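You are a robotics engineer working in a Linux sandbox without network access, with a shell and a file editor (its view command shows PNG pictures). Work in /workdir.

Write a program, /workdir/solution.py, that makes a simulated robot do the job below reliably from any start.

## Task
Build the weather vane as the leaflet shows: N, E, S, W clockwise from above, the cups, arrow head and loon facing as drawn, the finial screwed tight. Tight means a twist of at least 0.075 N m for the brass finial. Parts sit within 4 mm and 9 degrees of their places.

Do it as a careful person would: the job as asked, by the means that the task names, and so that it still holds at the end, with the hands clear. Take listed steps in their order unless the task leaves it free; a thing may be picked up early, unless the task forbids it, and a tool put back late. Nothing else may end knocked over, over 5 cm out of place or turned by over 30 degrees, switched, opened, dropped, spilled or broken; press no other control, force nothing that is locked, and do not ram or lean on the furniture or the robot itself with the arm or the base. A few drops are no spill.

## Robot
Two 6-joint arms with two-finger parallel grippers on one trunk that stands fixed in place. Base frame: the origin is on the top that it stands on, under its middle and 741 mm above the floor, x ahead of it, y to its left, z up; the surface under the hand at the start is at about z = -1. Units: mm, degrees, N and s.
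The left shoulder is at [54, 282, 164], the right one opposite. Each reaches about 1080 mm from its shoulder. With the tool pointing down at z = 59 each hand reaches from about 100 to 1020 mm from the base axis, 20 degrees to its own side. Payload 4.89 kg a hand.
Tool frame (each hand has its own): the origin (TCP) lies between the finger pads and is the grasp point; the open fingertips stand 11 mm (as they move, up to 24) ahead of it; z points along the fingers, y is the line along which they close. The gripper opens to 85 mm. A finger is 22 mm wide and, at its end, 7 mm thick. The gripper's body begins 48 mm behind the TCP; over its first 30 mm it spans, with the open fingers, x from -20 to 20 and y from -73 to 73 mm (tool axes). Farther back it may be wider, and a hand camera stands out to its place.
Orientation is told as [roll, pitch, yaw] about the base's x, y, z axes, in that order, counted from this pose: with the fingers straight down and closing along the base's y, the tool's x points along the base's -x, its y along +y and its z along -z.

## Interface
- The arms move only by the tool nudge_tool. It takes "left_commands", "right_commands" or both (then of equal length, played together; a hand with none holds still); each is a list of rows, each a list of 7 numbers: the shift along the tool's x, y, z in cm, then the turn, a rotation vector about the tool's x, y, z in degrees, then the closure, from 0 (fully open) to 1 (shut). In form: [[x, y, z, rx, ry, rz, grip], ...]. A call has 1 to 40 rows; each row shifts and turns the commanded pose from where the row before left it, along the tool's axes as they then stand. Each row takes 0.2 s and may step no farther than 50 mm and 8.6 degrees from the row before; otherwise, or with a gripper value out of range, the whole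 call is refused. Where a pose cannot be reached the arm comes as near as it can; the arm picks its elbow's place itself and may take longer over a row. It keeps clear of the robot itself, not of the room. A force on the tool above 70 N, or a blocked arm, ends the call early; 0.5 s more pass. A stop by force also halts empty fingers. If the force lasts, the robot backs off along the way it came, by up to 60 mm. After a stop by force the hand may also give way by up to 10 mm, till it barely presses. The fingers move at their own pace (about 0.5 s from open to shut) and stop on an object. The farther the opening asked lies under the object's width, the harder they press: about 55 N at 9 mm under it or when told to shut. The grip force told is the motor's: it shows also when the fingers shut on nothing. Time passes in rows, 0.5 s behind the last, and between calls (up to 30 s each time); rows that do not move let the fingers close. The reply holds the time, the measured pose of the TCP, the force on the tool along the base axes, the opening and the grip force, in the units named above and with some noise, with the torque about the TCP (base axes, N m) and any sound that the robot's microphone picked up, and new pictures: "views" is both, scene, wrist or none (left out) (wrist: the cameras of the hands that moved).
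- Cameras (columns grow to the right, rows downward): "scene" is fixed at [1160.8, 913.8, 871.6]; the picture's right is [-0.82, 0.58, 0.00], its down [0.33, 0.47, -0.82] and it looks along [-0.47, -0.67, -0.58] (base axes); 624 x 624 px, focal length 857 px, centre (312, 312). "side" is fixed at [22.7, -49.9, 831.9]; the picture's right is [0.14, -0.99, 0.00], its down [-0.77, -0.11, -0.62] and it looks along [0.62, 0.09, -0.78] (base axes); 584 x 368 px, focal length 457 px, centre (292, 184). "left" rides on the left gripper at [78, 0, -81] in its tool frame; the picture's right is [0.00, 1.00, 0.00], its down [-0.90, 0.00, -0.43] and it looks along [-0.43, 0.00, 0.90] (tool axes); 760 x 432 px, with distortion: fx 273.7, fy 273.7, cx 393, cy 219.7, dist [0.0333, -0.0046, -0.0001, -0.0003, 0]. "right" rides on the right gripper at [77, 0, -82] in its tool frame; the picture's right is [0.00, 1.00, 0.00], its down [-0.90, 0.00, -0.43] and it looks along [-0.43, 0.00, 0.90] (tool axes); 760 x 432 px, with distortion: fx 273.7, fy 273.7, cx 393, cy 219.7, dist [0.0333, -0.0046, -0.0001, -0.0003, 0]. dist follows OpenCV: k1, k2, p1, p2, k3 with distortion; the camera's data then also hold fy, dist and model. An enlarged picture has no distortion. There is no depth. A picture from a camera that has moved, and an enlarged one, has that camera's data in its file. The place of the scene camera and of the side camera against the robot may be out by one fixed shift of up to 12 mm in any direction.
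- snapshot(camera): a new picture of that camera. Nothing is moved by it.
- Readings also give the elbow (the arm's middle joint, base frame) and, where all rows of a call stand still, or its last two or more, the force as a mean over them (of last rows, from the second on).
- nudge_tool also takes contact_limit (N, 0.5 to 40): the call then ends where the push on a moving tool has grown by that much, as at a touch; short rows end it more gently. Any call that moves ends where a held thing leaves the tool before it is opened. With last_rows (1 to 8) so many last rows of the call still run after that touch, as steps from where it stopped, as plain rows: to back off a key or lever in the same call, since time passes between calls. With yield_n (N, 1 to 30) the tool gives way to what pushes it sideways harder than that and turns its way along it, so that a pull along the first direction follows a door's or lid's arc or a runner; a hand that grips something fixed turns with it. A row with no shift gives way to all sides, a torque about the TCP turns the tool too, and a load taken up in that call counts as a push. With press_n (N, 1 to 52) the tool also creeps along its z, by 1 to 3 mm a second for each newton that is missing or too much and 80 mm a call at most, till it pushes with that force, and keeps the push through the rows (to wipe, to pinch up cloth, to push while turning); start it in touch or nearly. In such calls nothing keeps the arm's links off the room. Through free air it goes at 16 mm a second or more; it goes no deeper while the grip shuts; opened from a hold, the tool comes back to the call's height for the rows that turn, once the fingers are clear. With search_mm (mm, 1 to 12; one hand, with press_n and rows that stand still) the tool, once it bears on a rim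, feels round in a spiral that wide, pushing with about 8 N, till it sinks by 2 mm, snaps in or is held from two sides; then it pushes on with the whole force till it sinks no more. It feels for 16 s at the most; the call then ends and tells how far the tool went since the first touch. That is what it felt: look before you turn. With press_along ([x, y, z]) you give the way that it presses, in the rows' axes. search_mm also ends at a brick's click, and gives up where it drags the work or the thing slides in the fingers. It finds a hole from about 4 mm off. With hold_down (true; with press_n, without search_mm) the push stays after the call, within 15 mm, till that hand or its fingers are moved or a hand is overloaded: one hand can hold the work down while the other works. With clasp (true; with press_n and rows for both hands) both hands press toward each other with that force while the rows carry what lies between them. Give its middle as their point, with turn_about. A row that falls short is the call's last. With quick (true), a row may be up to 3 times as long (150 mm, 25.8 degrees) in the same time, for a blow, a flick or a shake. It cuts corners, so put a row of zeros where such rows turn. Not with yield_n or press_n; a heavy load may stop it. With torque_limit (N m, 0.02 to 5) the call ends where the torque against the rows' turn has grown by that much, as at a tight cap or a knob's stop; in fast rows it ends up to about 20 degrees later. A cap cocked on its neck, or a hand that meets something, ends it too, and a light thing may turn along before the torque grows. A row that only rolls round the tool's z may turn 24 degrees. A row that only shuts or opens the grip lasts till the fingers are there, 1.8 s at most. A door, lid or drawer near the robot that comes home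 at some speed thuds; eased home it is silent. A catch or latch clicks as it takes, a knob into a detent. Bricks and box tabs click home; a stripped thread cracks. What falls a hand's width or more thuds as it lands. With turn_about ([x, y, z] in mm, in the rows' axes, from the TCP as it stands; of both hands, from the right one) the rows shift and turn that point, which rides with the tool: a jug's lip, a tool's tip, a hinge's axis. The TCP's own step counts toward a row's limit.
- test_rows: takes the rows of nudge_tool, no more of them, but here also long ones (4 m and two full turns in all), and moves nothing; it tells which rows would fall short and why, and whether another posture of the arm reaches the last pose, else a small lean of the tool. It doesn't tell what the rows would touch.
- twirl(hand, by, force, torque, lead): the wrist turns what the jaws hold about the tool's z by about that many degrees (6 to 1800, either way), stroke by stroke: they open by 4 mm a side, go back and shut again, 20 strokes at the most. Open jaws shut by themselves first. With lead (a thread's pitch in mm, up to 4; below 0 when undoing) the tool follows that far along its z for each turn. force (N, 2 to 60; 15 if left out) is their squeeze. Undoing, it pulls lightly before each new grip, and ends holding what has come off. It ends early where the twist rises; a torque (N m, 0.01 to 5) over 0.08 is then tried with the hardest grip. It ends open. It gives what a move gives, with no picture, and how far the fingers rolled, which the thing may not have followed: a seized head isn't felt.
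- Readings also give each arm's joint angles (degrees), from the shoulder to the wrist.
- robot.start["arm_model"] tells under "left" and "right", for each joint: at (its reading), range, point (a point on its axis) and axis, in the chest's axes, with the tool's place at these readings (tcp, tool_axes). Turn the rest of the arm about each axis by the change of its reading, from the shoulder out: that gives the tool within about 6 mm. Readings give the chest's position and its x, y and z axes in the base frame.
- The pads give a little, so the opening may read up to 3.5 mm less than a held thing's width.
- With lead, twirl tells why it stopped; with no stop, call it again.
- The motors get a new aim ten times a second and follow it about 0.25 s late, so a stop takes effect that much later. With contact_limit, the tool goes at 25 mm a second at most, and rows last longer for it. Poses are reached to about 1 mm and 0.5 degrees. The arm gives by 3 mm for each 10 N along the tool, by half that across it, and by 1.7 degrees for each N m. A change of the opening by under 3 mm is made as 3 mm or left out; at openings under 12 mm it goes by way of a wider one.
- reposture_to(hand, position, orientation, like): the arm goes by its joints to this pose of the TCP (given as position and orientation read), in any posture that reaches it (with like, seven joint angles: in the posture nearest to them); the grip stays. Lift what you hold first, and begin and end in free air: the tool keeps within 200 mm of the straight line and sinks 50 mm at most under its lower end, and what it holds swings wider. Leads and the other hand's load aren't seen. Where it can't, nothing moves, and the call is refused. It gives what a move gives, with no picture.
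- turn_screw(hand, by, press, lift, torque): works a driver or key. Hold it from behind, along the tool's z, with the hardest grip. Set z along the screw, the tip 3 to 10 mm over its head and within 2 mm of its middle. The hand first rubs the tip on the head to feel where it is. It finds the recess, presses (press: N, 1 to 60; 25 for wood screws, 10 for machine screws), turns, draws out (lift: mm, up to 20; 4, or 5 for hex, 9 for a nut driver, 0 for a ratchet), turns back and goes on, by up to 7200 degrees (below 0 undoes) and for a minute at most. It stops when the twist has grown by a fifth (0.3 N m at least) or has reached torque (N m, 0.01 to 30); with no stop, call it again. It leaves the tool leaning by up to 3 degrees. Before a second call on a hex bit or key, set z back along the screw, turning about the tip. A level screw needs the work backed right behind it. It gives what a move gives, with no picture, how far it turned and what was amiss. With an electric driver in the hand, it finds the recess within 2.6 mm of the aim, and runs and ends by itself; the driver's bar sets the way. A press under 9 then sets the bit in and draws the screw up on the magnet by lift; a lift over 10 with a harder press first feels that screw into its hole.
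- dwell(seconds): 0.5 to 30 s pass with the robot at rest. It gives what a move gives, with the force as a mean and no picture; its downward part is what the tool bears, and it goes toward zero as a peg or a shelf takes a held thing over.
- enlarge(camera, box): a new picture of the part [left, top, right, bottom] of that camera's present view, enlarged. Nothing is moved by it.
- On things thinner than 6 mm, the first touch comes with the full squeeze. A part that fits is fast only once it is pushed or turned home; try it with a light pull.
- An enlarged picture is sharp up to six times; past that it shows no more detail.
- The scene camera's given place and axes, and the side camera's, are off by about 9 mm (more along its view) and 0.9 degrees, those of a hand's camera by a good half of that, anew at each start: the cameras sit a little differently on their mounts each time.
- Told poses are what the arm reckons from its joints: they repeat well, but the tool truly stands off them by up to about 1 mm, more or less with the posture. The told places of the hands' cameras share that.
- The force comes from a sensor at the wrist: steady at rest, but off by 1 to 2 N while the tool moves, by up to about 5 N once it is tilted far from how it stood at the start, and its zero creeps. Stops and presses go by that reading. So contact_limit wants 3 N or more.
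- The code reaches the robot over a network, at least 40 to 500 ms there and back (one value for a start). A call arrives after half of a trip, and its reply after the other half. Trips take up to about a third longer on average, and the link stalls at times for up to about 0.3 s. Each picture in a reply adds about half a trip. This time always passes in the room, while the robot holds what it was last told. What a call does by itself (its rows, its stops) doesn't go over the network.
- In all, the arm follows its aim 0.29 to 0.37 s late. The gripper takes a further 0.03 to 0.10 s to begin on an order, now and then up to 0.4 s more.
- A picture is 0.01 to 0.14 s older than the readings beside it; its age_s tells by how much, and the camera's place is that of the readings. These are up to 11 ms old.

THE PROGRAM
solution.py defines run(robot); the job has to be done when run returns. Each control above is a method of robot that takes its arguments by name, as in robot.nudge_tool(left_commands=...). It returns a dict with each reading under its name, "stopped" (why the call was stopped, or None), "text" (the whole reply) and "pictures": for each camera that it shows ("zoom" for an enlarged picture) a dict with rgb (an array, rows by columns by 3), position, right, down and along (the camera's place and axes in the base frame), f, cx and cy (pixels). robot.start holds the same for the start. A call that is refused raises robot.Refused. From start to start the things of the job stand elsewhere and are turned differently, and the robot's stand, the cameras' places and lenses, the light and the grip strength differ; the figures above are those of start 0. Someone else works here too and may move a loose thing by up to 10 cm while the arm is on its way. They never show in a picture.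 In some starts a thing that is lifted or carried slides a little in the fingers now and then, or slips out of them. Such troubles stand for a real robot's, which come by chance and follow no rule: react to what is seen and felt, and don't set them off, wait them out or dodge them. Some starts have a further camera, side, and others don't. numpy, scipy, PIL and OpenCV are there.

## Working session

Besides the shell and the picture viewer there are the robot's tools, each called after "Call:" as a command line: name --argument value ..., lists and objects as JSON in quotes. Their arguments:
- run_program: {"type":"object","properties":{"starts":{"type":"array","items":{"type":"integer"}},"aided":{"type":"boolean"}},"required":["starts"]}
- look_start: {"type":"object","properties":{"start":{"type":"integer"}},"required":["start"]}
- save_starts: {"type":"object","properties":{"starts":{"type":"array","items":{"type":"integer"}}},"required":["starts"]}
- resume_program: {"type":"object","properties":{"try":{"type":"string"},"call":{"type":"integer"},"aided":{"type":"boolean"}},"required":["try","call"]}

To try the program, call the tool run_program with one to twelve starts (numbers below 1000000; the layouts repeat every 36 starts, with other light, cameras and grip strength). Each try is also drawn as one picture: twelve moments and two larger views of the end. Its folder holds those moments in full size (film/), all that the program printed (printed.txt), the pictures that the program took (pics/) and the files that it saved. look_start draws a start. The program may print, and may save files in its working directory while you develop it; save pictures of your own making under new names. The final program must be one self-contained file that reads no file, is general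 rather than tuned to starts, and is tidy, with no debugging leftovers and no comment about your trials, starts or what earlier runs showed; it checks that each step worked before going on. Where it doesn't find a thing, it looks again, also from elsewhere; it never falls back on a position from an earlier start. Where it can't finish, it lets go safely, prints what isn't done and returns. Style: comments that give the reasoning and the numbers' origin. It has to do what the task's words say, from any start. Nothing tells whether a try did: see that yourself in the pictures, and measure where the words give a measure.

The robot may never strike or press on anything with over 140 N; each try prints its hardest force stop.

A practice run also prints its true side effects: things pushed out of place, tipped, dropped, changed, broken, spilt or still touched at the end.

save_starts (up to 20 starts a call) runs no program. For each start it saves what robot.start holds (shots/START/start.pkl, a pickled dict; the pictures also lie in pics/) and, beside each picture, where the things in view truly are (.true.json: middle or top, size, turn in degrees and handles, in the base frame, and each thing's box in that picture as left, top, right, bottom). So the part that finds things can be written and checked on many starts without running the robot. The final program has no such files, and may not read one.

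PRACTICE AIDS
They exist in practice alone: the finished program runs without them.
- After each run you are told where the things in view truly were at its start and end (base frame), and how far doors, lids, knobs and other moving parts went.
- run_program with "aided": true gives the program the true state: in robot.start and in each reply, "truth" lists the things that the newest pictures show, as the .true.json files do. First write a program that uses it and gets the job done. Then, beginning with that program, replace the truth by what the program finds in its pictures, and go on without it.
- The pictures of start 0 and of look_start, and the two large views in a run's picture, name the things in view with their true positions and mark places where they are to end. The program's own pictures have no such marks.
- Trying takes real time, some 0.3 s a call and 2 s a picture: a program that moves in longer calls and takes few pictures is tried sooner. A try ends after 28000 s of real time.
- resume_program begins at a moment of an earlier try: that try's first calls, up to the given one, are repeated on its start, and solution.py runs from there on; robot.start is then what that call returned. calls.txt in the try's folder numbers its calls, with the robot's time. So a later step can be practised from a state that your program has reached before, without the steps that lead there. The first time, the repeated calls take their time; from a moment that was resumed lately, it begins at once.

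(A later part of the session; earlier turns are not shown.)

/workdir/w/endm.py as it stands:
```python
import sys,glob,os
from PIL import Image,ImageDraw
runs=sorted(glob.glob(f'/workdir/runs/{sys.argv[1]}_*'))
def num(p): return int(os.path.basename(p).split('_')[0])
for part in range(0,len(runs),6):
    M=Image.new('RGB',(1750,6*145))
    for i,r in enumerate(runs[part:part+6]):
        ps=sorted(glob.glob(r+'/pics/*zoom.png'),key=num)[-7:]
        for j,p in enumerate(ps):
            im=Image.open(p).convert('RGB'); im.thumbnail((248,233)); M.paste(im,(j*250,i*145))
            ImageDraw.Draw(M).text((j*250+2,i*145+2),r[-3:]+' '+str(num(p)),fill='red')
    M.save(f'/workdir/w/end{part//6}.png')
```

View /workdir/w/o.png

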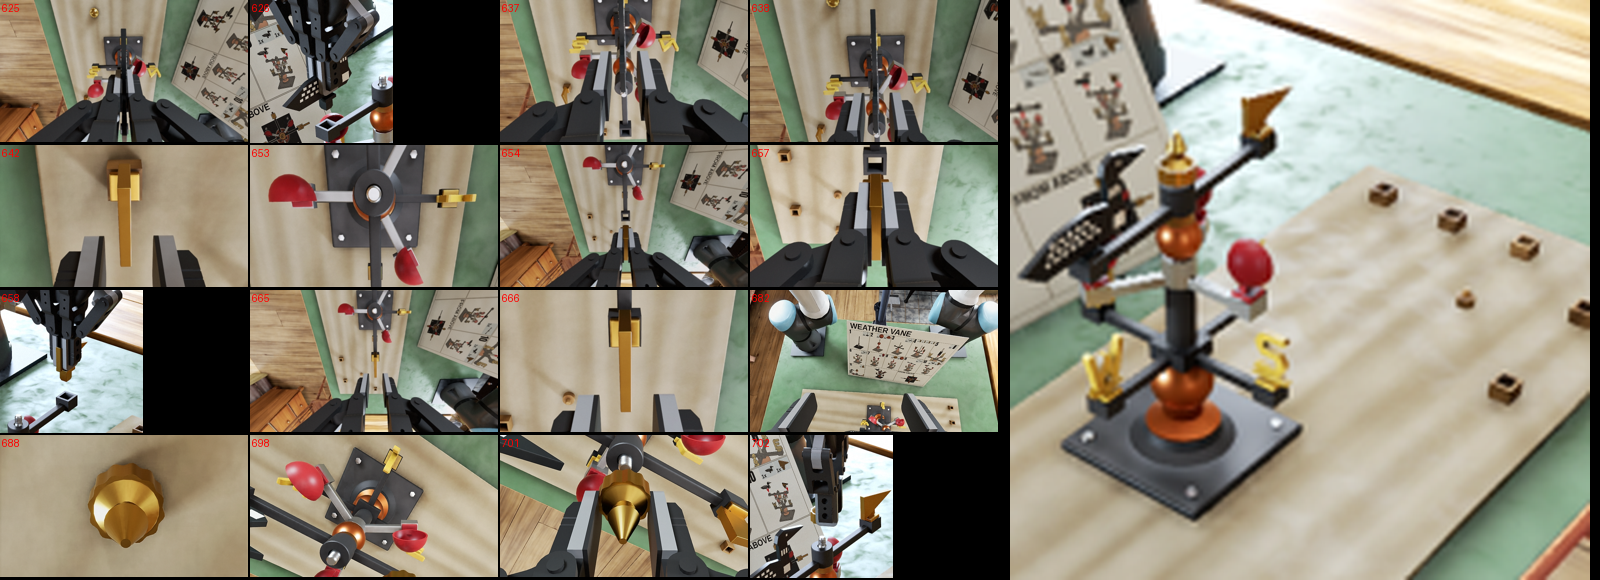

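Call:
run_program --starts '[316,317,318,319,320,321,322,323,324,325,326,327]'

```text
start 316: the program ran to its end; ended at 1451 s after 895 calls; force stops 0; side effects: none; picture: runs/044_start316/film.png
truly, at the start (base frame, mm): weather vane foot middle [483.0, 89.0, 116.0], turned 94.0 degrees; copper rain skirt middle [652.0, -187.0, 11.0], turned 94.0 degrees; large copper ball middle [645.0, -98.0, 20.0], turned 94.0 degrees; compass cross middle [458.0, -111.0, 8.0], turned 139.0 degrees; mast sleeve middle [576.0, -172.0, 26.0], turned 94.0 degrees; cup rotor middle [427.0, 293.0, 12.0], turned 94.0 degrees; small copper ball middle [538.0, 291.0, 14.0], turned 94.0 degrees; brass thrust ring middle [532.0, 380.0, 13.0], turned 94.0 degrees; vane bar middle [641.0, 100.0, 12.0], turned 94.0 degrees; north letter middle [510.0, -291.0, 29.0], turned 94.0 degrees; east letter middle [668.0, -280.0, 29.0], turned 94.0 degrees; south letter middle [589.0, -286.0, 29.0], turned 94.0 degrees; west letter middle [431.0, -297.0, 29.0], turned 94.0 degrees; wind cup middle [379.0, 469.0, 29.0], turned 94.0 degrees; wind cup middle [453.0, 474.0, 29.0], turned 94.0 degrees; wind cup middle [527.0, 479.0, 29.0], turned 94.0 degrees
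truly, at the end (base frame, mm): weather vane foot middle [484.0, 87.0, 116.0], turned 94.0 degrees; copper rain skirt middle [484.0, 87.0, 33.0], turned 88.0 degrees; large copper ball middle [485.0, 86.0, 62.0], turned 114.0 degrees; compass cross middle [484.0, 86.0, 87.0], turned 94.0 degrees; mast sleeve middle [484.0, 87.0, 119.0], turned 86.0 degrees; cup rotor middle [497.0, 88.0, 155.0], turned 95.0 degrees; small copper ball middle [484.0, 86.0, 178.0], turned 69.0 degrees; brass thrust ring middle [484.0, 87.0, 195.0], turned 40.0 degrees; vane bar middle [484.0, 87.0, 210.0], turned 95.0 degrees; north letter middle [405.0, 81.0, 108.0], turned -176.0 degrees; east letter middle [478.0, 166.0, 108.0], turned 94.0 degrees; south letter middle [563.0, 92.0, 108.0], turned 4.0 degrees; west letter middle [490.0, 7.0, 108.0], turned -86.0 degrees; wind cup middle [543.0, 90.0, 171.0], turned 5.0 degrees; wind cup middle [457.0, 34.0, 171.0], turned -115.0 degrees; wind cup middle [451.0, 137.0, 171.0], turned 126.0 degrees
Trying again, since the right arm was stopped: stopped in row 4 (right hand): the held thing left the tool; the commanded pose is now the measured one.
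Trying again, since the right arm was stopped: stopped in row 5 (right hand): the held thing left the tool; the commanded pose is now the measured one.
The finial is tight, at 0.13 N m.
The weather vane is built.

start 317: the program ran to its end; ended at 1417 s after 842 calls; force stops 0; side effects: none; picture: runs/044_start317/film.png
truly, at the start (base frame, mm): weather vane foot middle [511.0, 85.0, 112.0], turned 92.0 degrees; copper rain skirt middle [661.0, -179.0, 13.0], turned 92.0 degrees; large copper ball middle [658.0, -96.0, 21.0], turned 92.0 degrees; compass cross middle [481.0, -102.0, 10.0], turned 137.0 degrees; mast sleeve middle [590.0, -163.0, 27.0], turned 92.0 degrees; cup rotor middle [465.0, 279.0, 14.0], turned 92.0 degrees; small copper ball middle [570.0, 274.0, 16.0], turned 92.0 degrees; brass thrust ring middle [567.0, 358.0, 15.0], turned 92.0 degrees; vane bar middle [660.0, 91.0, 14.0], turned 92.0 degrees; north letter middle [525.0, -273.0, 30.0], turned 92.0 degrees; east letter middle [674.0, -268.0, 30.0], turned 92.0 degrees; south letter middle [599.0, -270.0, 30.0], turned 92.0 degrees; west letter middle [450.0, -276.0, 30.0], turned 92.0 degrees; wind cup middle [426.0, 446.0, 30.0], turned 92.0 degrees; wind cup middle [495.0, 448.0, 30.0], turned 92.0 degrees; wind cup middle [565.0, 451.0, 30.0], turned 92.0 degrees
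truly, at the end (base frame, mm): weather vane foot middle [511.0, 85.0, 112.0], turned 92.0 degrees; copper rain skirt middle [512.0, 85.0, 34.0], turned 69.0 degrees; large copper ball middle [511.0, 85.0, 61.0], turned 116.0 degrees; compass cross middle [511.0, 86.0, 85.0], turned 93.0 degrees; mast sleeve middle [512.0, 86.0, 114.0], turned 93.0 degrees; cup rotor middle [524.0, 86.0, 148.0], turned 93.0 degrees; small copper ball middle [512.0, 86.0, 170.0], turned 104.0 degrees; brass thrust ring middle [511.0, 85.0, 186.0], turned 48.0 degrees; vane bar middle [511.0, 85.0, 200.0], turned 93.0 degrees; north letter middle [437.0, 82.0, 104.0], turned -178.0 degrees; east letter middle [508.0, 160.0, 104.0], turned 92.0 degrees; south letter middle [585.0, 89.0, 104.0], turned 3.0 degrees; west letter middle [515.0, 11.0, 104.0], turned -88.0 degrees; wind cup middle [484.0, 37.0, 164.0], turned -118.0 degrees; wind cup middle [484.0, 133.0, 164.0], turned 122.0 degrees; wind cup middle [568.0, 85.0, 164.0], turned 2.0 degrees
Trying again, since the rotor is no longer where it was.
The finial is tight, at 0.15 N m.
The weather vane is built.

start 318: the program ran to its end; ended at 1542 s after 899 calls; force stops 0; side effects: none; picture: runs/044_start318/film.png
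truly, at the start (base frame, mm): weather vane foot middle [485.0, 8.0, 111.0], turned 80.0 degrees; copper rain skirt middle [577.0, -286.0, 11.0], turned 80.0 degrees; large copper ball middle [592.0, -202.0, 19.0], turned 80.0 degrees; compass cross middle [415.0, -171.0, 8.0], turned 125.0 degrees; mast sleeve middle [511.0, -255.0, 25.0], turned 80.0 degrees; cup rotor middle [480.0, 210.0, 12.0], turned 80.0 degrees; small copper ball middle [582.0, 183.0, 14.0], turned 80.0 degrees; brass thrust ring middle [597.0, 266.0, 13.0], turned 80.0 degrees; vane bar middle [633.0, -18.0, 12.0], turned 80.0 degrees; north letter middle [422.0, -350.0, 28.0], turned 80.0 degrees; east letter middle [571.0, -376.0, 28.0], turned 80.0 degrees; south letter middle [496.0, -363.0, 28.0], turned 80.0 degrees; west letter middle [348.0, -337.0, 28.0], turned 80.0 degrees; wind cup middle [476.0, 383.0, 28.0], turned 80.0 degrees; wind cup middle [546.0, 371.0, 28.0], turned 80.0 degrees; wind cup middle [615.0, 359.0, 28.0], turned 80.0 degrees
truly, at the end (base frame, mm): weather vane foot middle [484.0, 9.0, 111.0], turned 81.0 degrees; copper rain skirt middle [483.0, 8.0, 32.0], turned 78.0 degrees; large copper ball middle [484.0, 9.0, 59.0], turned 98.0 degrees; compass cross middle [484.0, 9.0, 83.0], turned 80.0 degrees; mast sleeve middle [484.0, 9.0, 114.0], turned 80.0 degrees; cup rotor middle [496.0, 6.0, 147.0], turned 80.0 degrees; small copper ball middle [484.0, 8.0, 170.0], turned 78.0 degrees; brass thrust ring middle [484.0, 8.0, 186.0], turned 112.0 degrees; vane bar middle [484.0, 9.0, 201.0], turned 78.0 degrees; north letter middle [410.0, 22.0, 103.0], turned 170.0 degrees; east letter middle [497.0, 83.0, 103.0], turned 80.0 degrees; south letter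 middle [558.0, -4.0, 103.0], turned -10.0 degrees; west letter middle [471.0, -66.0, 103.0], turned -100.0 degrees; wind cup middle [539.0, -4.0, 163.0], turned -10.0 degrees; wind cup middle [467.0, 63.0, 163.0], turned 110.0 degrees; wind cup middle [446.0, -33.0, 163.0], turned -130.0 degrees
Trying again, since the left arm was stopped: stopped in row 4 (left hand): the held thing left the tool; the commanded pose is now the measured one.
Trying again, since the finial is no longer where it was.
The finial is tight, at 0.14 N m.
The weather vane is built.

start 319: the program ran to its end; ended at 2624 s after 1261 calls; force stops 0; side effects: none; picture: runs/044_start319/film.png
truly, at the start (base frame, mm): weather vane foot middle [510.0, 46.0, 118.0], turned 100.0 degrees; copper rain skirt middle [703.0, -205.0, 14.0], turned 100.0 degrees; large copper ball middle [687.0, -119.0, 23.0], turned 100.0 degrees; compass cross middle [506.0, -152.0, 11.0], turned 145.0 degrees; mast sleeve middle [628.0, -199.0, 29.0], turned 100.0 degrees; cup rotor middle [434.0, 240.0, 15.0], turned 100.0 degrees; small copper ball middle [542.0, 249.0, 17.0], turned 100.0 degrees; brass thrust ring middle [527.0, 335.0, 16.0], turned 100.0 degrees; vane bar middle [663.0, 74.0, 15.0], turned 100.0 degrees; north letter middle [576.0, -321.0, 32.0], turned 100.0 degrees; east letter middle [729.0, -294.0, 32.0], turned 100.0 degrees; south letter middle [652.0, -308.0, 32.0], turned 100.0 degrees; west letter middle [500.0, -335.0, 32.0], turned 100.0 degrees; wind cup middle [369.0, 405.0, 32.0], turned 100.0 degrees; wind cup middle [440.0, 418.0, 32.0], turned 100.0 degrees; wind cup middle [512.0, 431.0, 32.0], turned 100.0 degrees
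truly, at the end (base frame, mm): weather vane foot middle [510.0, 47.0, 118.0], turned 101.0 degrees; copper rain skirt middle [510.0, 47.0, 36.0], turned 110.0 degrees; large copper ball middle [511.0, 47.0, 64.0], turned 138.0 degrees; compass cross middle [510.0, 47.0, 89.0], turned 101.0 degrees; mast sleeve middle [510.0, 47.0, 120.0], turned 100.0 degrees; cup rotor middle [523.0, 49.0, 155.0], turned 100.0 degrees; small copper ball middle [510.0, 46.0, 178.0], turned 78.0 degrees; brass thrust ring middle [510.0, 46.0, 195.0], turned 92.0 degrees; vane bar middle [510.0, 47.0, 209.0], turned 101.0 degrees; north letter middle [435.0, 32.0, 109.0], turned -169.0 degrees; east letter middle [495.0, 124.0, 109.0], turned 101.0 degrees; south letter middle [587.0, 62.0, 109.0], turned 11.0 degrees; west letter middle [526.0, -29.0, 109.0], turned -79.0 degrees; wind cup middle [474.0, 93.0, 171.0], turned 130.0 degrees; wind cup middle [567.0, 55.0, 171.0], turned 10.0 degrees; wind cup middle [488.0, -7.0, 171.0], turned -110.0 degrees
Trying again, since the fingers missed the skirt.
Trying again, since the fingers missed the skirt.
Trying again, since the right arm fell short.
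Trying again, since the left arm was stopped: stopped in row 8 (left hand): the held thing left the tool; the commanded pose is now the measured one.
Trying again, since the cup has slid too far in the fingers.
Trying again, since the cup has slid too far in the fingers.
The finial is tight, at 0.20 N m.
The weather vane is built.

start 320: the program ran to its end; ended at 1888 s after 899 calls; force stops 0; side effects: none; picture: runs/044_start320/film.png
truly, at the start (base frame, mm): weather vane foot middle [505.0, 27.0, 113.0], turned 86.0 degrees; copper rain skirt middle [626.0, -249.0, 15.0], turned 86.0 degrees; large copper ball middle [632.0, -166.0, 23.0], turned 86.0 degrees; compass cross middle [456.0, -155.0, 12.0], turned 131.0 degrees; mast sleeve middle [558.0, -226.0, 29.0], turned 86.0 degrees; cup rotor middle [479.0, 223.0, 16.0], turned 86.0 degrees; small copper ball middle [581.0, 208.0, 18.0], turned 86.0 degrees; brass thrust ring middle [586.0, 291.0, 17.0], turned 86.0 degrees; vane bar middle [653.0, 18.0, 16.0], turned 86.0 degrees; north letter middle [482.0, -328.0, 32.0], turned 86.0 degrees; east letter middle [630.0, -337.0, 32.0], turned 86.0 degrees; south letter middle [556.0, -333.0, 32.0], turned 86.0 degrees; west letter middle [409.0, -323.0, 32.0], turned 86.0 degrees; wind cup middle [456.0, 392.0, 32.0], turned 86.0 degrees; wind cup middle [525.0, 387.0, 32.0], turned 86.0 degrees; wind cup middle [595.0, 383.0, 32.0], turned 86.0 degrees
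truly, at the end (base frame, mm): weather vane foot middle [505.0, 27.0, 113.0], turned 86.0 degrees; copper rain skirt middle [506.0, 27.0, 35.0], turned 84.0 degrees; large copper ball middle [506.0, 27.0, 62.0], turned 103.0 degrees; compass cross middle [505.0, 27.0, 86.0], turned 86.0 degrees; mast sleeve middle [505.0, 27.0, 115.0], turned 75.0 degrees; cup rotor middle [518.0, 26.0, 149.0], turned 87.0 degrees; small copper ball middle [505.0, 27.0, 171.0], turned 99.0 degrees; brass thrust ring middle [505.0, 27.0, 186.0], turned 46.0 degrees; vane bar middle [505.0, 27.0, 200.0], turned 85.0 degrees; north letter middle [431.0, 32.0, 105.0], turned 176.0 degrees; east letter middle [510.0, 101.0, 105.0], turned 86.0 degrees; south letter middle [579.0, 22.0, 105.0], turned -4.0 degrees; west letter middle [501.0, -47.0, 105.0], turned -94.0 degrees; wind cup middle [560.0, 21.0, 164.0], turned -3.0 degrees; wind cup middle [483.0, 77.0, 164.0], turned 117.0 degrees; wind cup middle [473.0, -19.0, 164.0], turned -123.0 degrees
Trying again, since the right arm was stopped: stopped in row 5 (right hand): the held thing left the tool; the commanded pose is now the measured one.
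Trying again, since the right arm was stopped: stopped in row 5 (right hand): the held thing left the tool; the commanded pose is now the measured one.
The finial is tight, at 0.14 N m.
The weather vane is built.

start 321: the program ran to its end; ended at 1520 s after 832 calls; force stops 0; side effects: none; picture: runs/044_start321/film.png
truly, at the start (base frame, mm): weather vane foot middle [511.0, -2.0, 114.0], turned 97.0 degrees; copper rain skirt middle [686.0, -259.0, 13.0], turned 97.0 degrees; large copper ball middle [675.0, -174.0, 21.0], turned 97.0 degrees; compass cross middle [496.0, -195.0, 10.0], turned 142.0 degrees; mast sleeve middle [612.0, -248.0, 27.0], turned 97.0 degrees; cup rotor middle [448.0, 192.0, 14.0], turned 97.0 degrees; small copper ball middle [555.0, 195.0, 16.0], turned 97.0 degrees; brass thrust ring middle [544.0, 280.0, 15.0], turned 97.0 degrees; vane bar middle [662.0, 17.0, 14.0], turned 97.0 degrees; north letter middle [555.0, -365.0, 30.0], turned 97.0 degrees; east letter middle [706.0, -347.0, 30.0], turned 97.0 degrees; south letter middle [630.0, -356.0, 30.0], turned 97.0 degrees; west letter middle [479.0, -374.0, 30.0], turned 97.0 degrees; wind cup middle [394.0, 358.0, 30.0], turned 97.0 degrees; wind cup middle [465.0, 367.0, 30.0], turned 97.0 degrees; wind cup middle [535.0, 375.0, 30.0], turned 97.0 degrees
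truly, at the end (base frame, mm): weather vane foot middle [511.0, -1.0, 114.0], turned 97.0 degrees; copper rain skirt middle [510.0, -2.0, 34.0], turned 73.0 degrees; large copper ball middle [511.0, -1.0, 61.0], turned 126.0 degrees; compass cross middle [511.0, -2.0, 86.0], turned 97.0 degrees; mast sleeve middle [510.0, -2.0, 117.0], turned 96.0 degrees; cup rotor middle [524.0, 0.0, 151.0], turned 98.0 degrees; small copper ball middle [511.0, -2.0, 174.0], turned 84.0 degrees; brass thrust ring middle [511.0, -2.0, 190.0], turned 111.0 degrees; vane bar middle [511.0, -1.0, 204.0], turned 97.0 degrees; north letter middle [435.0, -10.0, 106.0], turned -174.0 degrees; east letter middle [502.0, 74.0, 106.0], turned 97.0 degrees; south letter middle [586.0, 7.0, 106.0], turned 5.0 degrees; west letter middle [520.0, -77.0, 106.0], turned -84.0 degrees; wind cup middle [478.0, 45.0, 167.0], turned 128.0 degrees; wind cup middle [487.0, -54.0, 167.0], turned -112.0 degrees; wind cup middle [568.0, 3.0, 167.0], turned 8.0 degrees
The finial is tight, at 0.24 N m.
The weather vane is built.

start 322: the program ran to its end; ended at 1769 s after 887 calls; force stops 0; side effects: none; picture: runs/044_start322/film.png
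truly, at the start (base frame, mm): weather vane foot middle [485.0, 26.0, 110.0], turned 89.0 degrees; copper rain skirt middle [620.0, -246.0, 11.0], turned 89.0 degrees; large copper ball middle [621.0, -162.0, 20.0], turned 89.0 degrees; compass cross middle [445.0, -159.0, 8.0], turned 134.0 degrees; mast sleeve middle [550.0, -226.0, 25.0], turned 89.0 degrees; cup rotor middle [450.0, 221.0, 12.0], turned 89.0 degrees; small copper ball middle [553.0, 210.0, 14.0], turned 89.0 degrees; brass thrust ring middle [554.0, 293.0, 13.0], turned 89.0 degrees; vane bar middle [633.0, 23.0, 12.0], turned 89.0 degrees; north letter middle [479.0, -331.0, 28.0], turned 89.0 degrees; east letter middle [628.0, -334.0, 28.0], turned 89.0 degrees; south letter middle [553.0, -333.0, 28.0], turned 89.0 degrees; west letter middle [405.0, -330.0, 28.0], turned 89.0 degrees; wind cup middle [419.0, 388.0, 28.0], turned 89.0 degrees; wind cup middle [489.0, 387.0, 28.0], turned 89.0 degrees; wind cup middle [558.0, 386.0, 28.0], turned 89.0 degrees
truly, at the end (base frame, mm): weather vane foot middle [485.0, 25.0, 110.0], turned 89.0 degrees; copper rain skirt middle [486.0, 25.0, 32.0], turned 83.0 degrees; large copper ball middle [486.0, 25.0, 59.0], turned 111.0 degrees; compass cross middle [486.0, 25.0, 83.0], turned 89.0 degrees; mast sleeve middle [486.0, 25.0, 112.0], turned 98.0 degrees; cup rotor middle [498.0, 25.0, 146.0], turned 89.0 degrees; small copper ball middle [486.0, 25.0, 168.0], turned 113.0 degrees; brass thrust ring middle [486.0, 25.0, 184.0], turned 119.0 degrees; vane bar middle [485.0, 25.0, 198.0], turned 88.0 degrees; north letter middle [412.0, 27.0, 102.0], turned 179.0 degrees; east letter middle [487.0, 99.0, 102.0], turned 89.0 degrees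; south letter middle [560.0, 24.0, 102.0], turned -1.0 degrees; west letter middle [484.0, -49.0, 102.0], turned -91.0 degrees; wind cup middle [462.0, 75.0, 161.0], turned 119.0 degrees; wind cup middle [542.0, 22.0, 161.0], turned -1.0 degrees; wind cup middle [456.0, -21.0, 161.0], turned -121.0 degrees
Trying again, since the W has slid too far in the fingers.
Trying again, since the W has slid too far in the fingers.
The finial is tight, at 0.17 N m.
The weather vane is built.

start 323: the program ran to its end; ended at 1498 s after 854 calls; force stops 0; side effects: none; picture: runs/044_start323/film.png
truly, at the start (base frame, mm): weather vane foot middle [495.0, 15.0, 109.0], turned 98.0 degrees; copper rain skirt middle [670.0, -233.0, 10.0], turned 98.0 degrees; large copper ball middle [659.0, -150.0, 19.0], turned 98.0 degrees; compass cross middle [484.0, -175.0, 7.0], turned 143.0 degrees; mast sleeve middle [599.0, -224.0, 24.0], turned 98.0 degrees; cup rotor middle [430.0, 202.0, 11.0], turned 98.0 degrees; small copper ball middle [534.0, 208.0, 13.0], turned 98.0 degrees; brass thrust ring middle [522.0, 290.0, 12.0], turned 98.0 degrees; vane bar middle [642.0, 35.0, 11.0], turned 98.0 degrees; north letter middle [545.0, -340.0, 27.0], turned 98.0 degrees; east letter middle [692.0, -319.0, 27.0], turned 98.0 degrees; south letter middle [618.0, -329.0, 27.0], turned 98.0 degrees; west letter middle [471.0, -350.0, 27.0], turned 98.0 degrees; wind cup middle [373.0, 363.0, 27.0], turned 98.0 degrees; wind cup middle [442.0, 373.0, 27.0], turned 98.0 degrees; wind cup middle [511.0, 383.0, 27.0], turned 98.0 degrees
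truly, at the end (base frame, mm): weather vane foot middle [497.0, 14.0, 109.0], turned 98.0 degrees; copper rain skirt middle [498.0, 14.0, 31.0], turned 76.0 degrees; large copper ball middle [497.0, 15.0, 57.0], turned 119.0 degrees; compass cross middle [497.0, 14.0, 81.0], turned 98.0 degrees; mast sleeve middle [497.0, 14.0, 111.0], turned 127.0 degrees; cup rotor middle [509.0, 16.0, 145.0], turned 97.0 degrees; small copper ball middle [497.0, 14.0, 167.0], turned 63.0 degrees; brass thrust ring middle [497.0, 14.0, 183.0], turned 40.0 degrees; vane bar middle [497.0, 14.0, 197.0], turned 98.0 degrees; north letter middle [424.0, 4.0, 101.0], turned -172.0 degrees; east letter middle [487.0, 88.0, 101.0], turned 97.0 degrees; south letter middle [571.0, 24.0, 101.0], turned 7.0 degrees; west letter middle [507.0, -60.0, 101.0], turned -82.0 degrees; wind cup middle [465.0, 60.0, 160.0], turned 126.0 degrees; wind cup middle [473.0, -37.0, 160.0], turned -114.0 degrees; wind cup middle [552.0, 18.0, 160.0], turned 7.0 degrees
The finial is tight, at 0.18 N m.
The weather vane is built.

start 324: the program ran to its end; ended at 1685 s after 942 calls; force stops 0; side effects: none; picture: runs/044_start324/film.png
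truly, at the start (base frame, mm): weather vane foot middle [504.0, 61.0, 118.0], turned 93.0 degrees; copper rain skirt middle [660.0, -204.0, 17.0], turned 93.0 degrees; large copper ball middle [656.0, -119.0, 26.0], turned 93.0 degrees; compass cross middle [477.0, -129.0, 15.0], turned 138.0 degrees; mast sleeve middle [589.0, -189.0, 32.0], turned 93.0 degrees; cup rotor middle [454.0, 257.0, 18.0], turned 93.0 degrees; small copper ball middle [560.0, 254.0, 20.0], turned 93.0 degrees; brass thrust ring middle [555.0, 339.0, 19.0], turned 93.0 degrees; vane bar middle [655.0, 70.0, 18.0], turned 93.0 degrees; north letter middle [524.0, -302.0, 34.0], turned 93.0 degrees; east letter middle [675.0, -293.0, 34.0], turned 93.0 degrees; south letter middle [599.0, -298.0, 34.0], turned 93.0 degrees; west letter middle [448.0, -306.0, 34.0], turned 93.0 degrees; wind cup middle [411.0, 425.0, 34.0], turned 93.0 degrees; wind cup middle [481.0, 429.0, 34.0], turned 93.0 degrees; wind cup middle [552.0, 433.0, 34.0], turned 93.0 degrees
truly, at the end (base frame, mm): weather vane foot middle [504.0, 62.0, 118.0], turned 93.0 degrees; copper rain skirt middle [505.0, 62.0, 38.0], turned 72.0 degrees; large copper ball middle [505.0, 61.0, 66.0], turned 115.0 degrees; compass cross middle [504.0, 62.0, 90.0], turned 93.0 degrees; mast sleeve middle [504.0, 62.0, 120.0], turned 88.0 degrees; cup rotor middle [517.0, 62.0, 154.0], turned 92.0 degrees; small copper ball middle [505.0, 62.0, 177.0], turned 100.0 degrees; brass thrust ring middle [504.0, 61.0, 193.0], turned 61.0 degrees; vane bar middle [504.0, 62.0, 208.0], turned 95.0 degrees; north letter middle [429.0, 58.0, 110.0], turned -175.0 degrees; east letter middle [500.0, 137.0, 110.0], turned 93.0 degrees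; south letter middle [579.0, 66.0, 110.0], turned 4.0 degrees; west letter middle [508.0, -13.0, 110.0], turned -87.0 degrees; wind cup middle [476.0, 12.0, 170.0], turned -117.0 degrees; wind cup middle [476.0, 110.0, 170.0], turned 122.0 degrees; wind cup middle [561.0, 61.0, 170.0], turned 2.0 degrees
Trying again, since the right arm was stopped: stopped in row 10 (right hand): the held thing left the tool; the commanded pose is now the measured one.
Trying again, since the right arm was stopped: stopped in row 11 (right hand): the held thing left the tool; the commanded pose is now the measured one.
Trying again, since the cup is no longer where it was.
The finial is tight, at 0.17 N m.
The weather vane is built.

start 325: the program ran to its end; ended at 1562 s after 875 calls; force stops 0; side effects: none; picture: runs/044_start325/film.png
truly, at the start (base frame, mm): weather vane foot middle [498.0, 122.0, 117.0], turned 98.0 degrees; copper rain skirt middle [687.0, -142.0, 11.0], turned 98.0 degrees; large copper ball middle [674.0, -54.0, 20.0], turned 98.0 degrees; compass cross middle [487.0, -80.0, 8.0], turned 143.0 degrees; mast sleeve middle [610.0, -133.0, 26.0], turned 98.0 degrees; cup rotor middle [427.0, 323.0, 12.0], turned 98.0 degrees; small copper ball middle [539.0, 329.0, 14.0], turned 98.0 degrees; brass thrust ring middle [526.0, 417.0, 13.0], turned 98.0 degrees; vane bar middle [656.0, 145.0, 12.0], turned 98.0 degrees; north letter middle [553.0, -257.0, 29.0], turned 98.0 degrees; east letter middle [710.0, -234.0, 29.0], turned 98.0 degrees; south letter middle [631.0, -245.0, 29.0], turned 98.0 degrees; west letter middle [474.0, -268.0, 29.0], turned 98.0 degrees; wind cup middle [367.0, 495.0, 29.0], turned 98.0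 degrees; wind cup middle [440.0, 505.0, 29.0], turned 98.0 degrees; wind cup middle [514.0, 516.0, 29.0], turned 98.0 degrees
truly, at the end (base frame, mm): weather vane foot middle [498.0, 122.0, 117.0], turned 98.0 degrees; copper rain skirt middle [498.0, 122.0, 33.0], turned 73.0 degrees; large copper ball middle [498.0, 123.0, 62.0], turned 128.0 degrees; compass cross middle [498.0, 122.0, 88.0], turned 98.0 degrees; mast sleeve middle [498.0, 122.0, 119.0], turned 112.0 degrees; cup rotor middle [511.0, 124.0, 155.0], turned 98.0 degrees; small copper ball middle [498.0, 123.0, 179.0], turned 70.0 degrees; brass thrust ring middle [499.0, 122.0, 196.0], turned 92.0 degrees; vane bar middle [498.0, 122.0, 211.0], turned 98.0 degrees; north letter middle [419.0, 111.0, 108.0], turned -172.0 degrees; east letter middle [487.0, 201.0, 108.0], turned 98.0 degrees; south letter middle [576.0, 133.0, 108.0], turned 8.0 degrees; west letter middle [509.0, 44.0, 108.0], turned -83.0 degrees; wind cup middle [558.0, 129.0, 172.0], turned 9.0 degrees; wind cup middle [474.0, 68.0, 172.0], turned -112.0 degrees; wind cup middle [464.0, 171.0, 172.0], turned 128.0 degrees
The finial is tight, at 0.16 N m.
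The weather vane is built.

start 326: the program ran to its end; ended at 1376 s after 847 calls; force stops 0; side effects: none; picture: runs/044_start326/film.png
truly, at the start (base frame, mm): weather vane foot middle [445.0, -131.0, 120.0], turned 76.0 degrees; copper rain skirt middle [517.0, -442.0, 16.0], turned 76.0 degrees; large copper ball middle [539.0, -356.0, 25.0], turned 76.0 degrees; compass cross middle [359.0, -311.0, 13.0], turned 121.0 degrees; mast sleeve middle [451.0, -405.0, 31.0], turned 76.0 degrees; cup rotor middle [456.0, 79.0, 17.0], turned 76.0 degrees; small copper ball middle [559.0, 42.0, 19.0], turned 76.0 degrees; brass thrust ring middle [581.0, 128.0, 18.0], turned 76.0 degrees; vane bar middle [597.0, -169.0, 17.0], turned 76.0 degrees; north letter middle [352.0, -496.0, 34.0], turned 76.0 degrees; east letter middle [504.0, -534.0, 34.0], turned 76.0 degrees; south letter middle [428.0, -515.0, 34.0], turned 76.0 degrees; west letter middle [276.0, -477.0, 34.0], turned 76.0 degrees; wind cup middle [465.0, 258.0, 34.0], turned 76.0 degrees; wind cup middle [536.0, 240.0, 34.0], turned 76.0 degrees; wind cup middle [607.0, 222.0, 34.0], turned 76.0 degrees
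truly, at the end (base frame, mm): weather vane foot middle [446.0, -132.0, 120.0], turned 76.0 degrees; copper rain skirt middle [446.0, -133.0, 38.0], turned 84.0 degrees; large copper ball middle [446.0, -133.0, 66.0], turned 97.0 degrees; compass cross middle [446.0, -133.0, 91.0], turned 75.0 degrees; mast sleeve middle [446.0, -132.0, 123.0], turned 99.0 degrees; cup rotor middle [459.0, -136.0, 158.0], turned 75.0 degrees; small copper ball middle [446.0, -133.0, 181.0], turned 53.0 degrees; brass thrust ring middle [445.0, -132.0, 198.0], turned 46.0 degrees; vane bar middle [446.0, -132.0, 213.0], turned 76.0 degrees; north letter middle [370.0, -113.0, 112.0], turned 165.0 degrees; east letter middle [465.0, -57.0, 112.0], turned 76.0 degrees; south letter middle [521.0, -152.0, 112.0], turned -15.0 degrees; west letter middle [426.0, -209.0, 112.0], turned -105.0 degrees; wind cup middle [434.0, -75.0, 175.0], turned 105.0 degrees; wind cup middle [403.0, -172.0, 175.0], turned -135.0 degrees; wind cup middle [502.0, -150.0, 175.0], turned -15.0 degrees
The finial is tight, at 0.20 N m.
The weather vane is built.

start 327: the program ran to its end; ended at 1821 s after 896 calls; force stops 0; side effects: none; picture: runs/044_start327/film.png
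truly, at the start (base frame, mm): weather vane foot middle [490.0, 79.0, 115.0], turned 89.0 degrees; copper rain skirt middle [628.0, -197.0, 14.0], turned 89.0 degrees; large copper ball middle [630.0, -112.0, 22.0], turned 89.0 degrees; compass cross middle [450.0, -109.0, 11.0], turned 134.0 degrees; mast sleeve middle [558.0, -177.0, 28.0], turned 89.0 degrees; cup rotor middle [454.0, 279.0, 15.0], turned 89.0 degrees; small copper ball middle [559.0, 268.0, 17.0], turned 89.0 degrees; brass thrust ring middle [561.0, 353.0, 16.0], turned 89.0 degrees; vane bar middle [642.0, 77.0, 15.0], turned 89.0 degrees; north letter middle [485.0, -285.0, 31.0], turned 89.0 degrees; east letter middle [636.0, -287.0, 31.0], turned 89.0 degrees; south letter middle [561.0, -286.0, 31.0], turned 89.0 degrees; west letter middle [409.0, -284.0, 31.0], turned 89.0 degrees; wind cup middle [422.0, 449.0, 31.0], turned 89.0 degrees; wind cup middle [493.0, 448.0, 31.0], turned 89.0 degrees; wind cup middle [564.0, 447.0, 31.0], turned 89.0 degrees
truly, at the end (base frame, mm): weather vane foot middle [491.0, 80.0, 115.0], turned 89.0 degrees; copper rain skirt middle [491.0, 79.0, 35.0], turned 66.0 degrees; large copper ball middle [491.0, 79.0, 62.0], turned 111.0 degrees; compass cross middle [491.0, 80.0, 87.0], turned 89.0 degrees; mast sleeve middle [492.0, 80.0, 117.0], turned 84.0 degrees; cup rotor middle [503.0, 80.0, 151.0], turned 88.0 degrees; small copper ball middle [491.0, 81.0, 173.0], turned 82.0 degrees; brass thrust ring middle [491.0, 80.0, 190.0], turned 82.0 degrees; vane bar middle [491.0, 80.0, 204.0], turned 86.0 degrees; north letter middle [416.0, 81.0, 106.0], turned 179.0 degrees; east letter middle [493.0, 156.0, 106.0], turned 89.0 degrees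; south letter middle [567.0, 79.0, 106.0], turned -1.0 degrees; west letter middle [490.0, 4.0, 106.0], turned -91.0 degrees; wind cup middle [466.0, 132.0, 167.0], turned 118.0 degrees; wind cup middle [548.0, 77.0, 167.0], turned -2.0 degrees; wind cup middle [459.0, 33.0, 167.0], turned -122.0 degrees
The finial is tight, at 0.16 N m.
The weather vane is built.
```

```bash
cd /workdir; cmp solution.py runs/044_start327/solution.py && echo same; python3 w/endm.py 044; python3 - <<'E'
import glob
from PIL import Image,ImageDraw
M=Image.new('RGB',(1600,1200))
for k,r in enumerate(sorted(glob.glob('runs/044_*'))):
    f=Image.open(sorted(glob.glob(r+'/film/*'))[-1]).convert('RGB').crop((120,0,520,400))
    M.paste(f,(k%4*400,k//4*400)); ImageDraw.Draw(M).text((k%4*400+3,k//4*400+3),r[-3:],fill='yellow')
M.save('w/o.png')
E
for p in "left the tool" "slid too far" "caught" "missed" "fell short" "no longer where" "Trying"; do echo "$p: tries $(grep -l "$p" runs/04[34]_*/printed.txt | wc -l), times $(cat runs/04[34]_*/printed.txt | grep -c "$p")"; done; cat runs/04[34]_*/printed.txt | grep -o "at 0\.[0-9]*" | sort | sed -n '1p;$p'
```

```text
same
left the tool: tries 7, times 12
slid too far: tries 3, times 5
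caught: tries 1, times 1
missed: tries 1, times 2
fell short: tries 1, times 1
no longer where: tries 4, times 4
Trying: tries 10, times 25
at 0.13
at 0.24
```

View /workdir/w/end0.png

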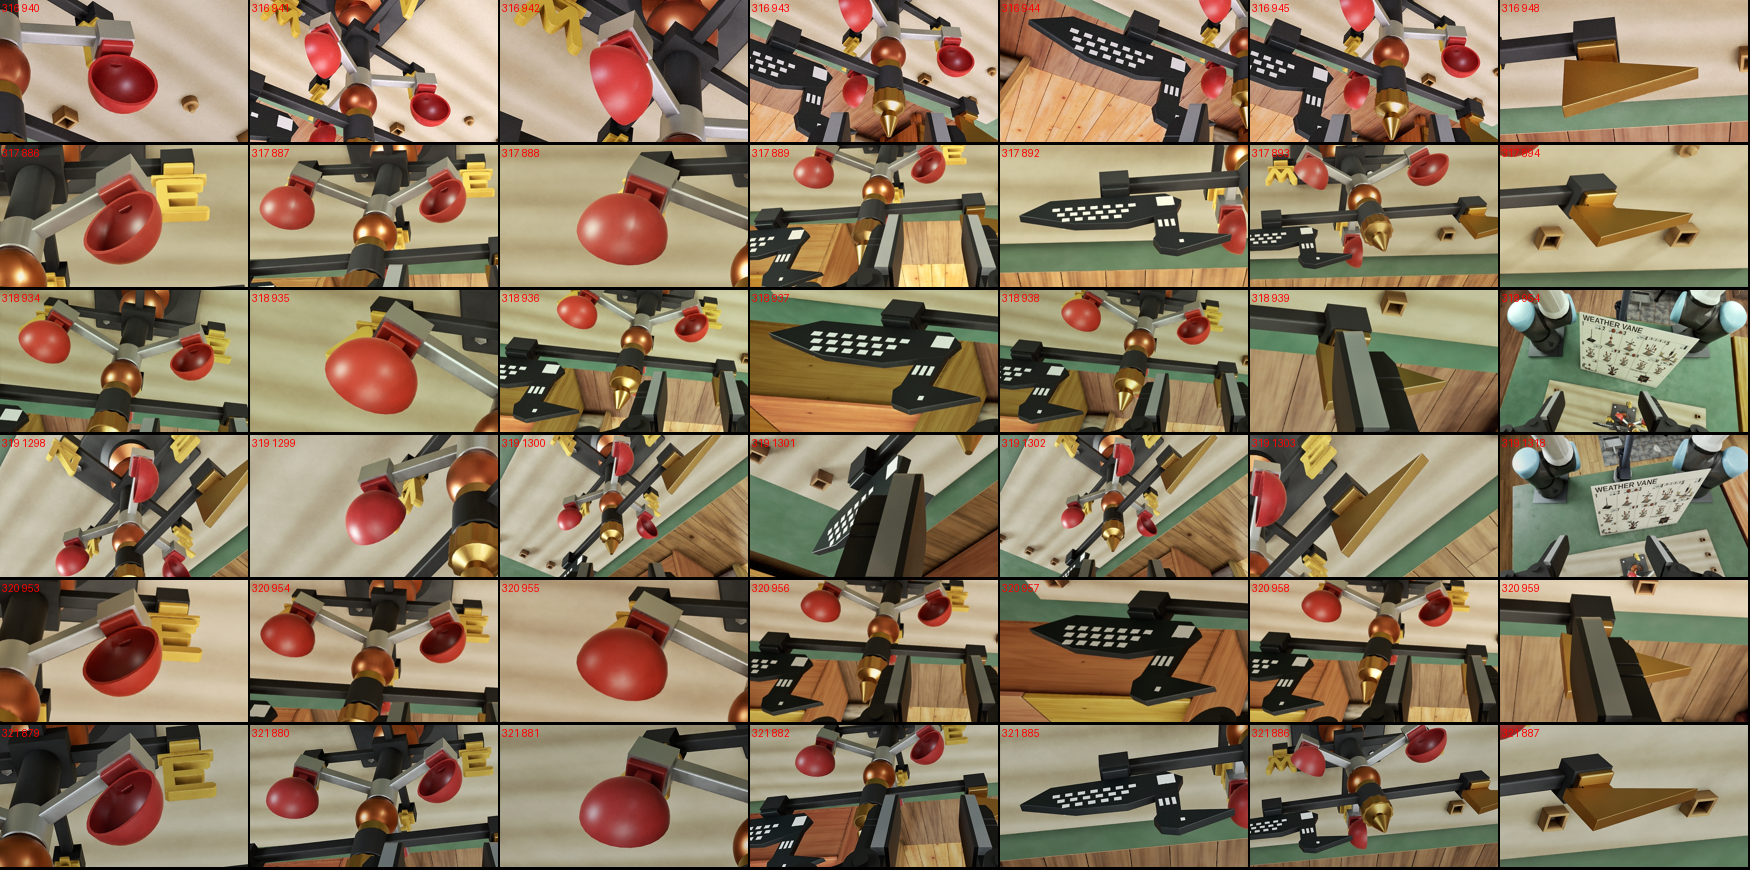

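View /workdir/w/end1.png

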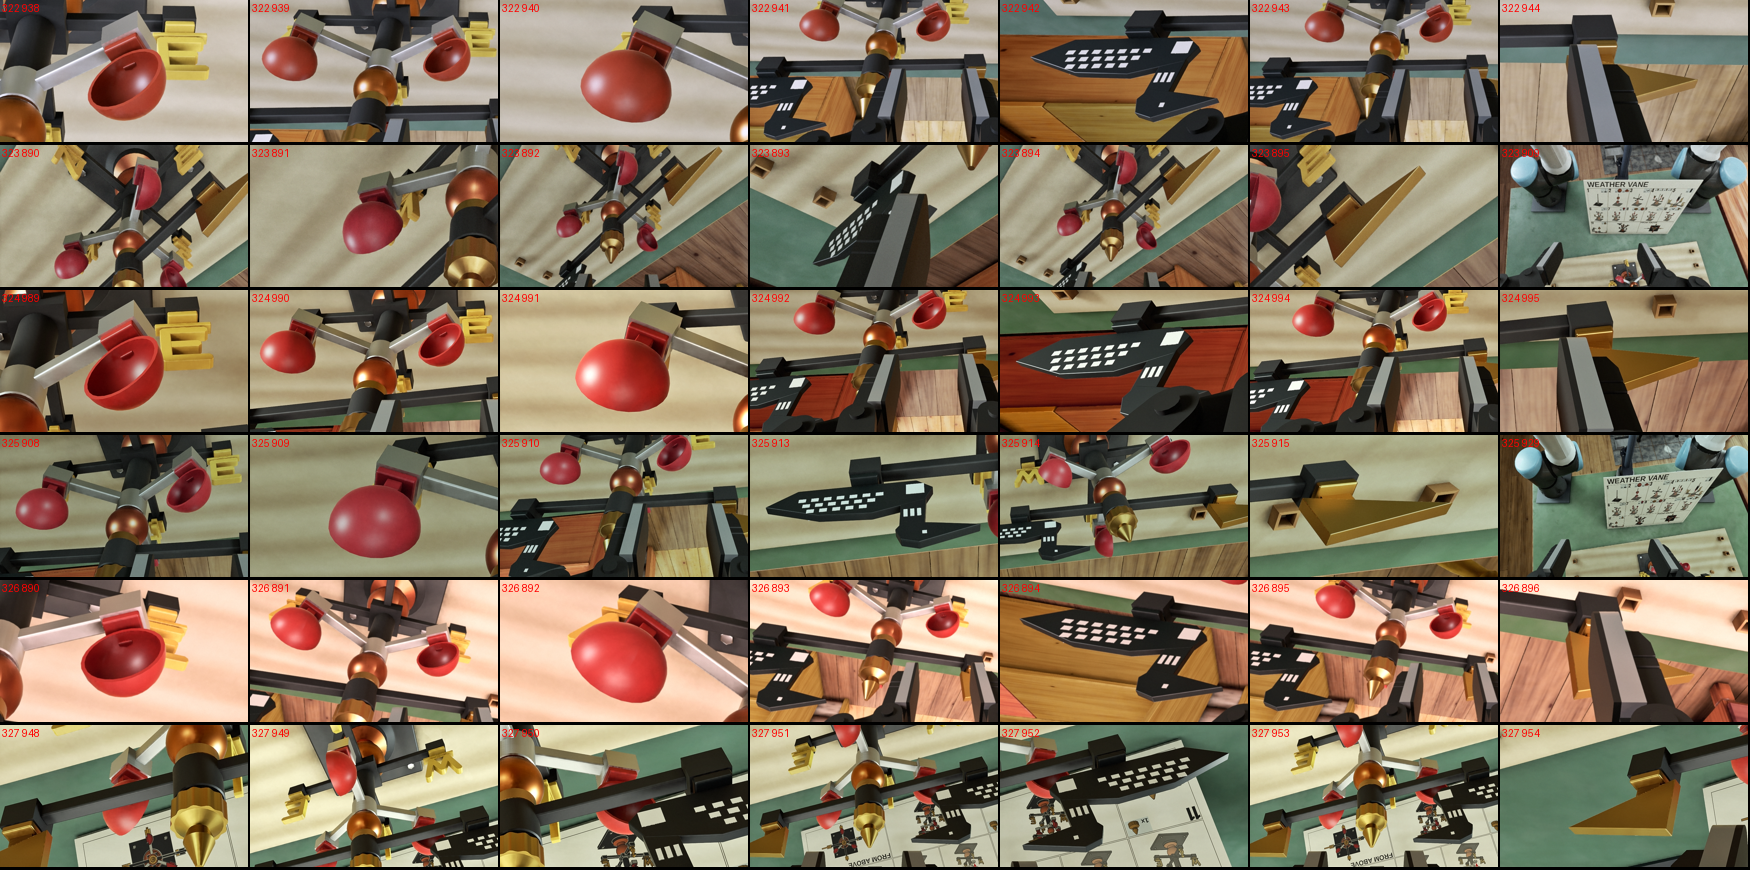

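View /workdir/w/o.png

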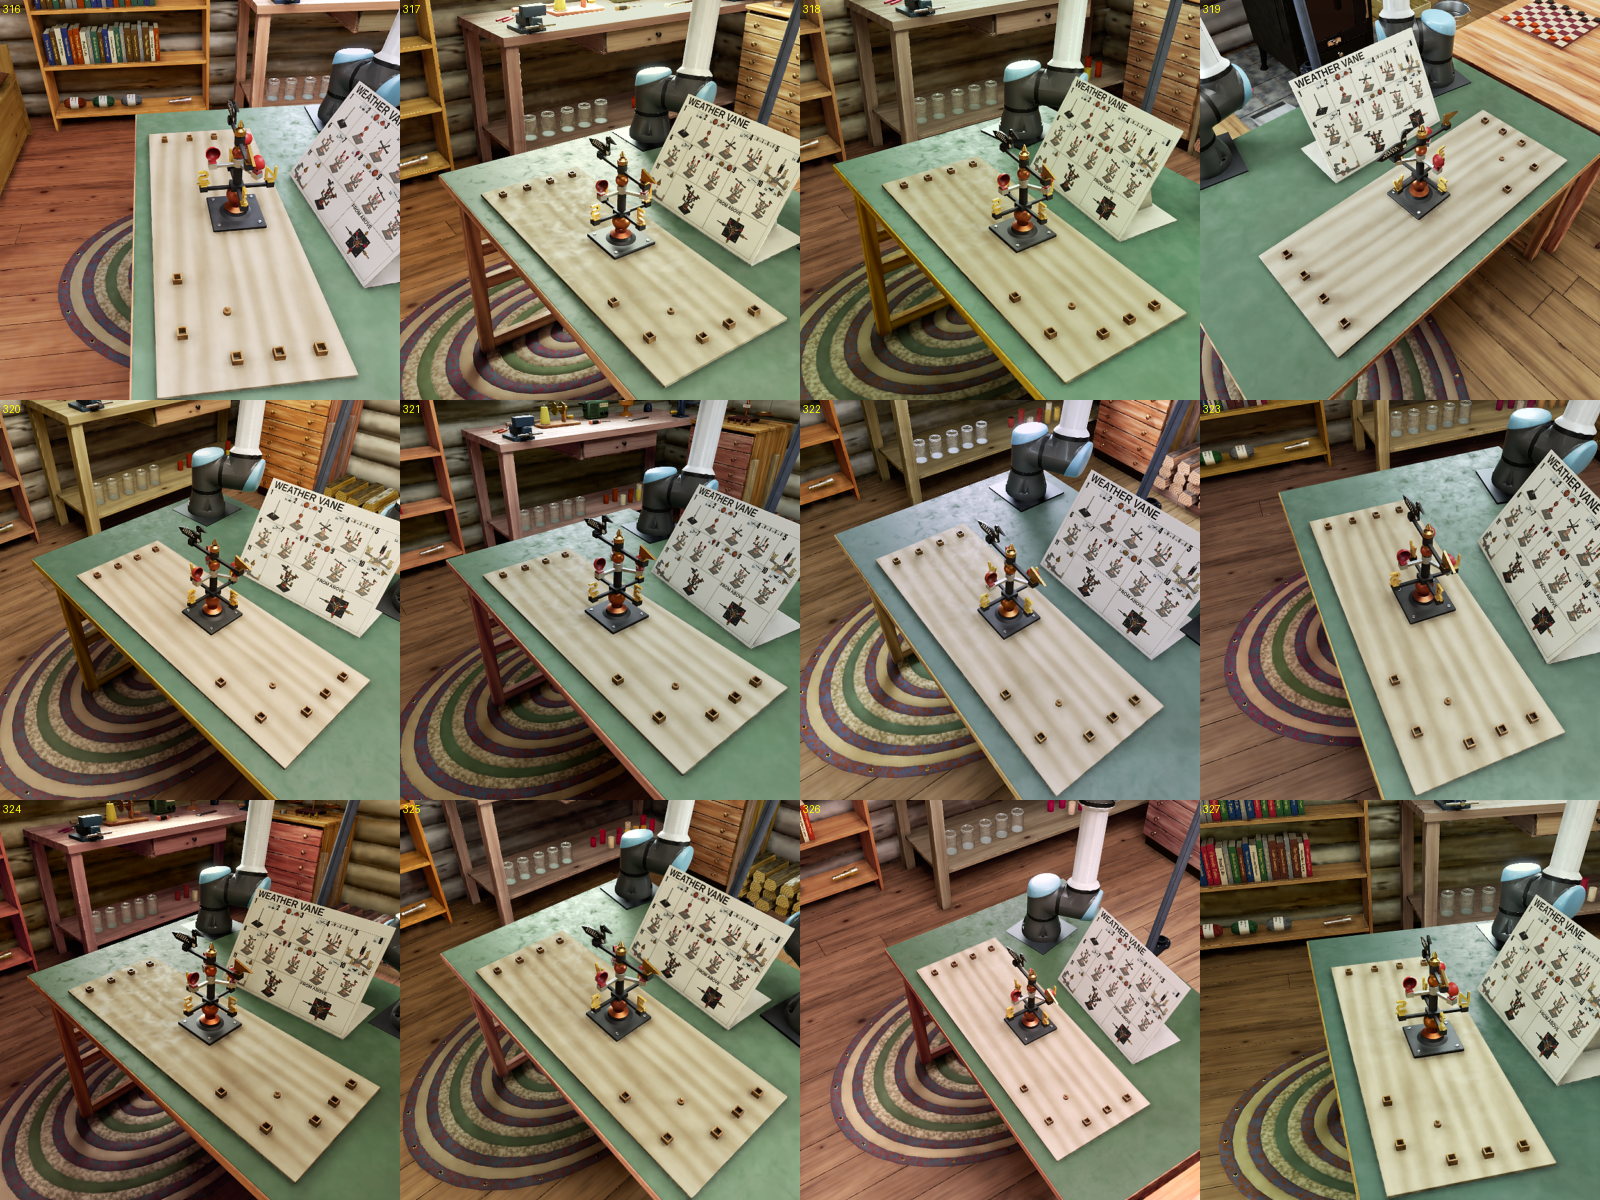

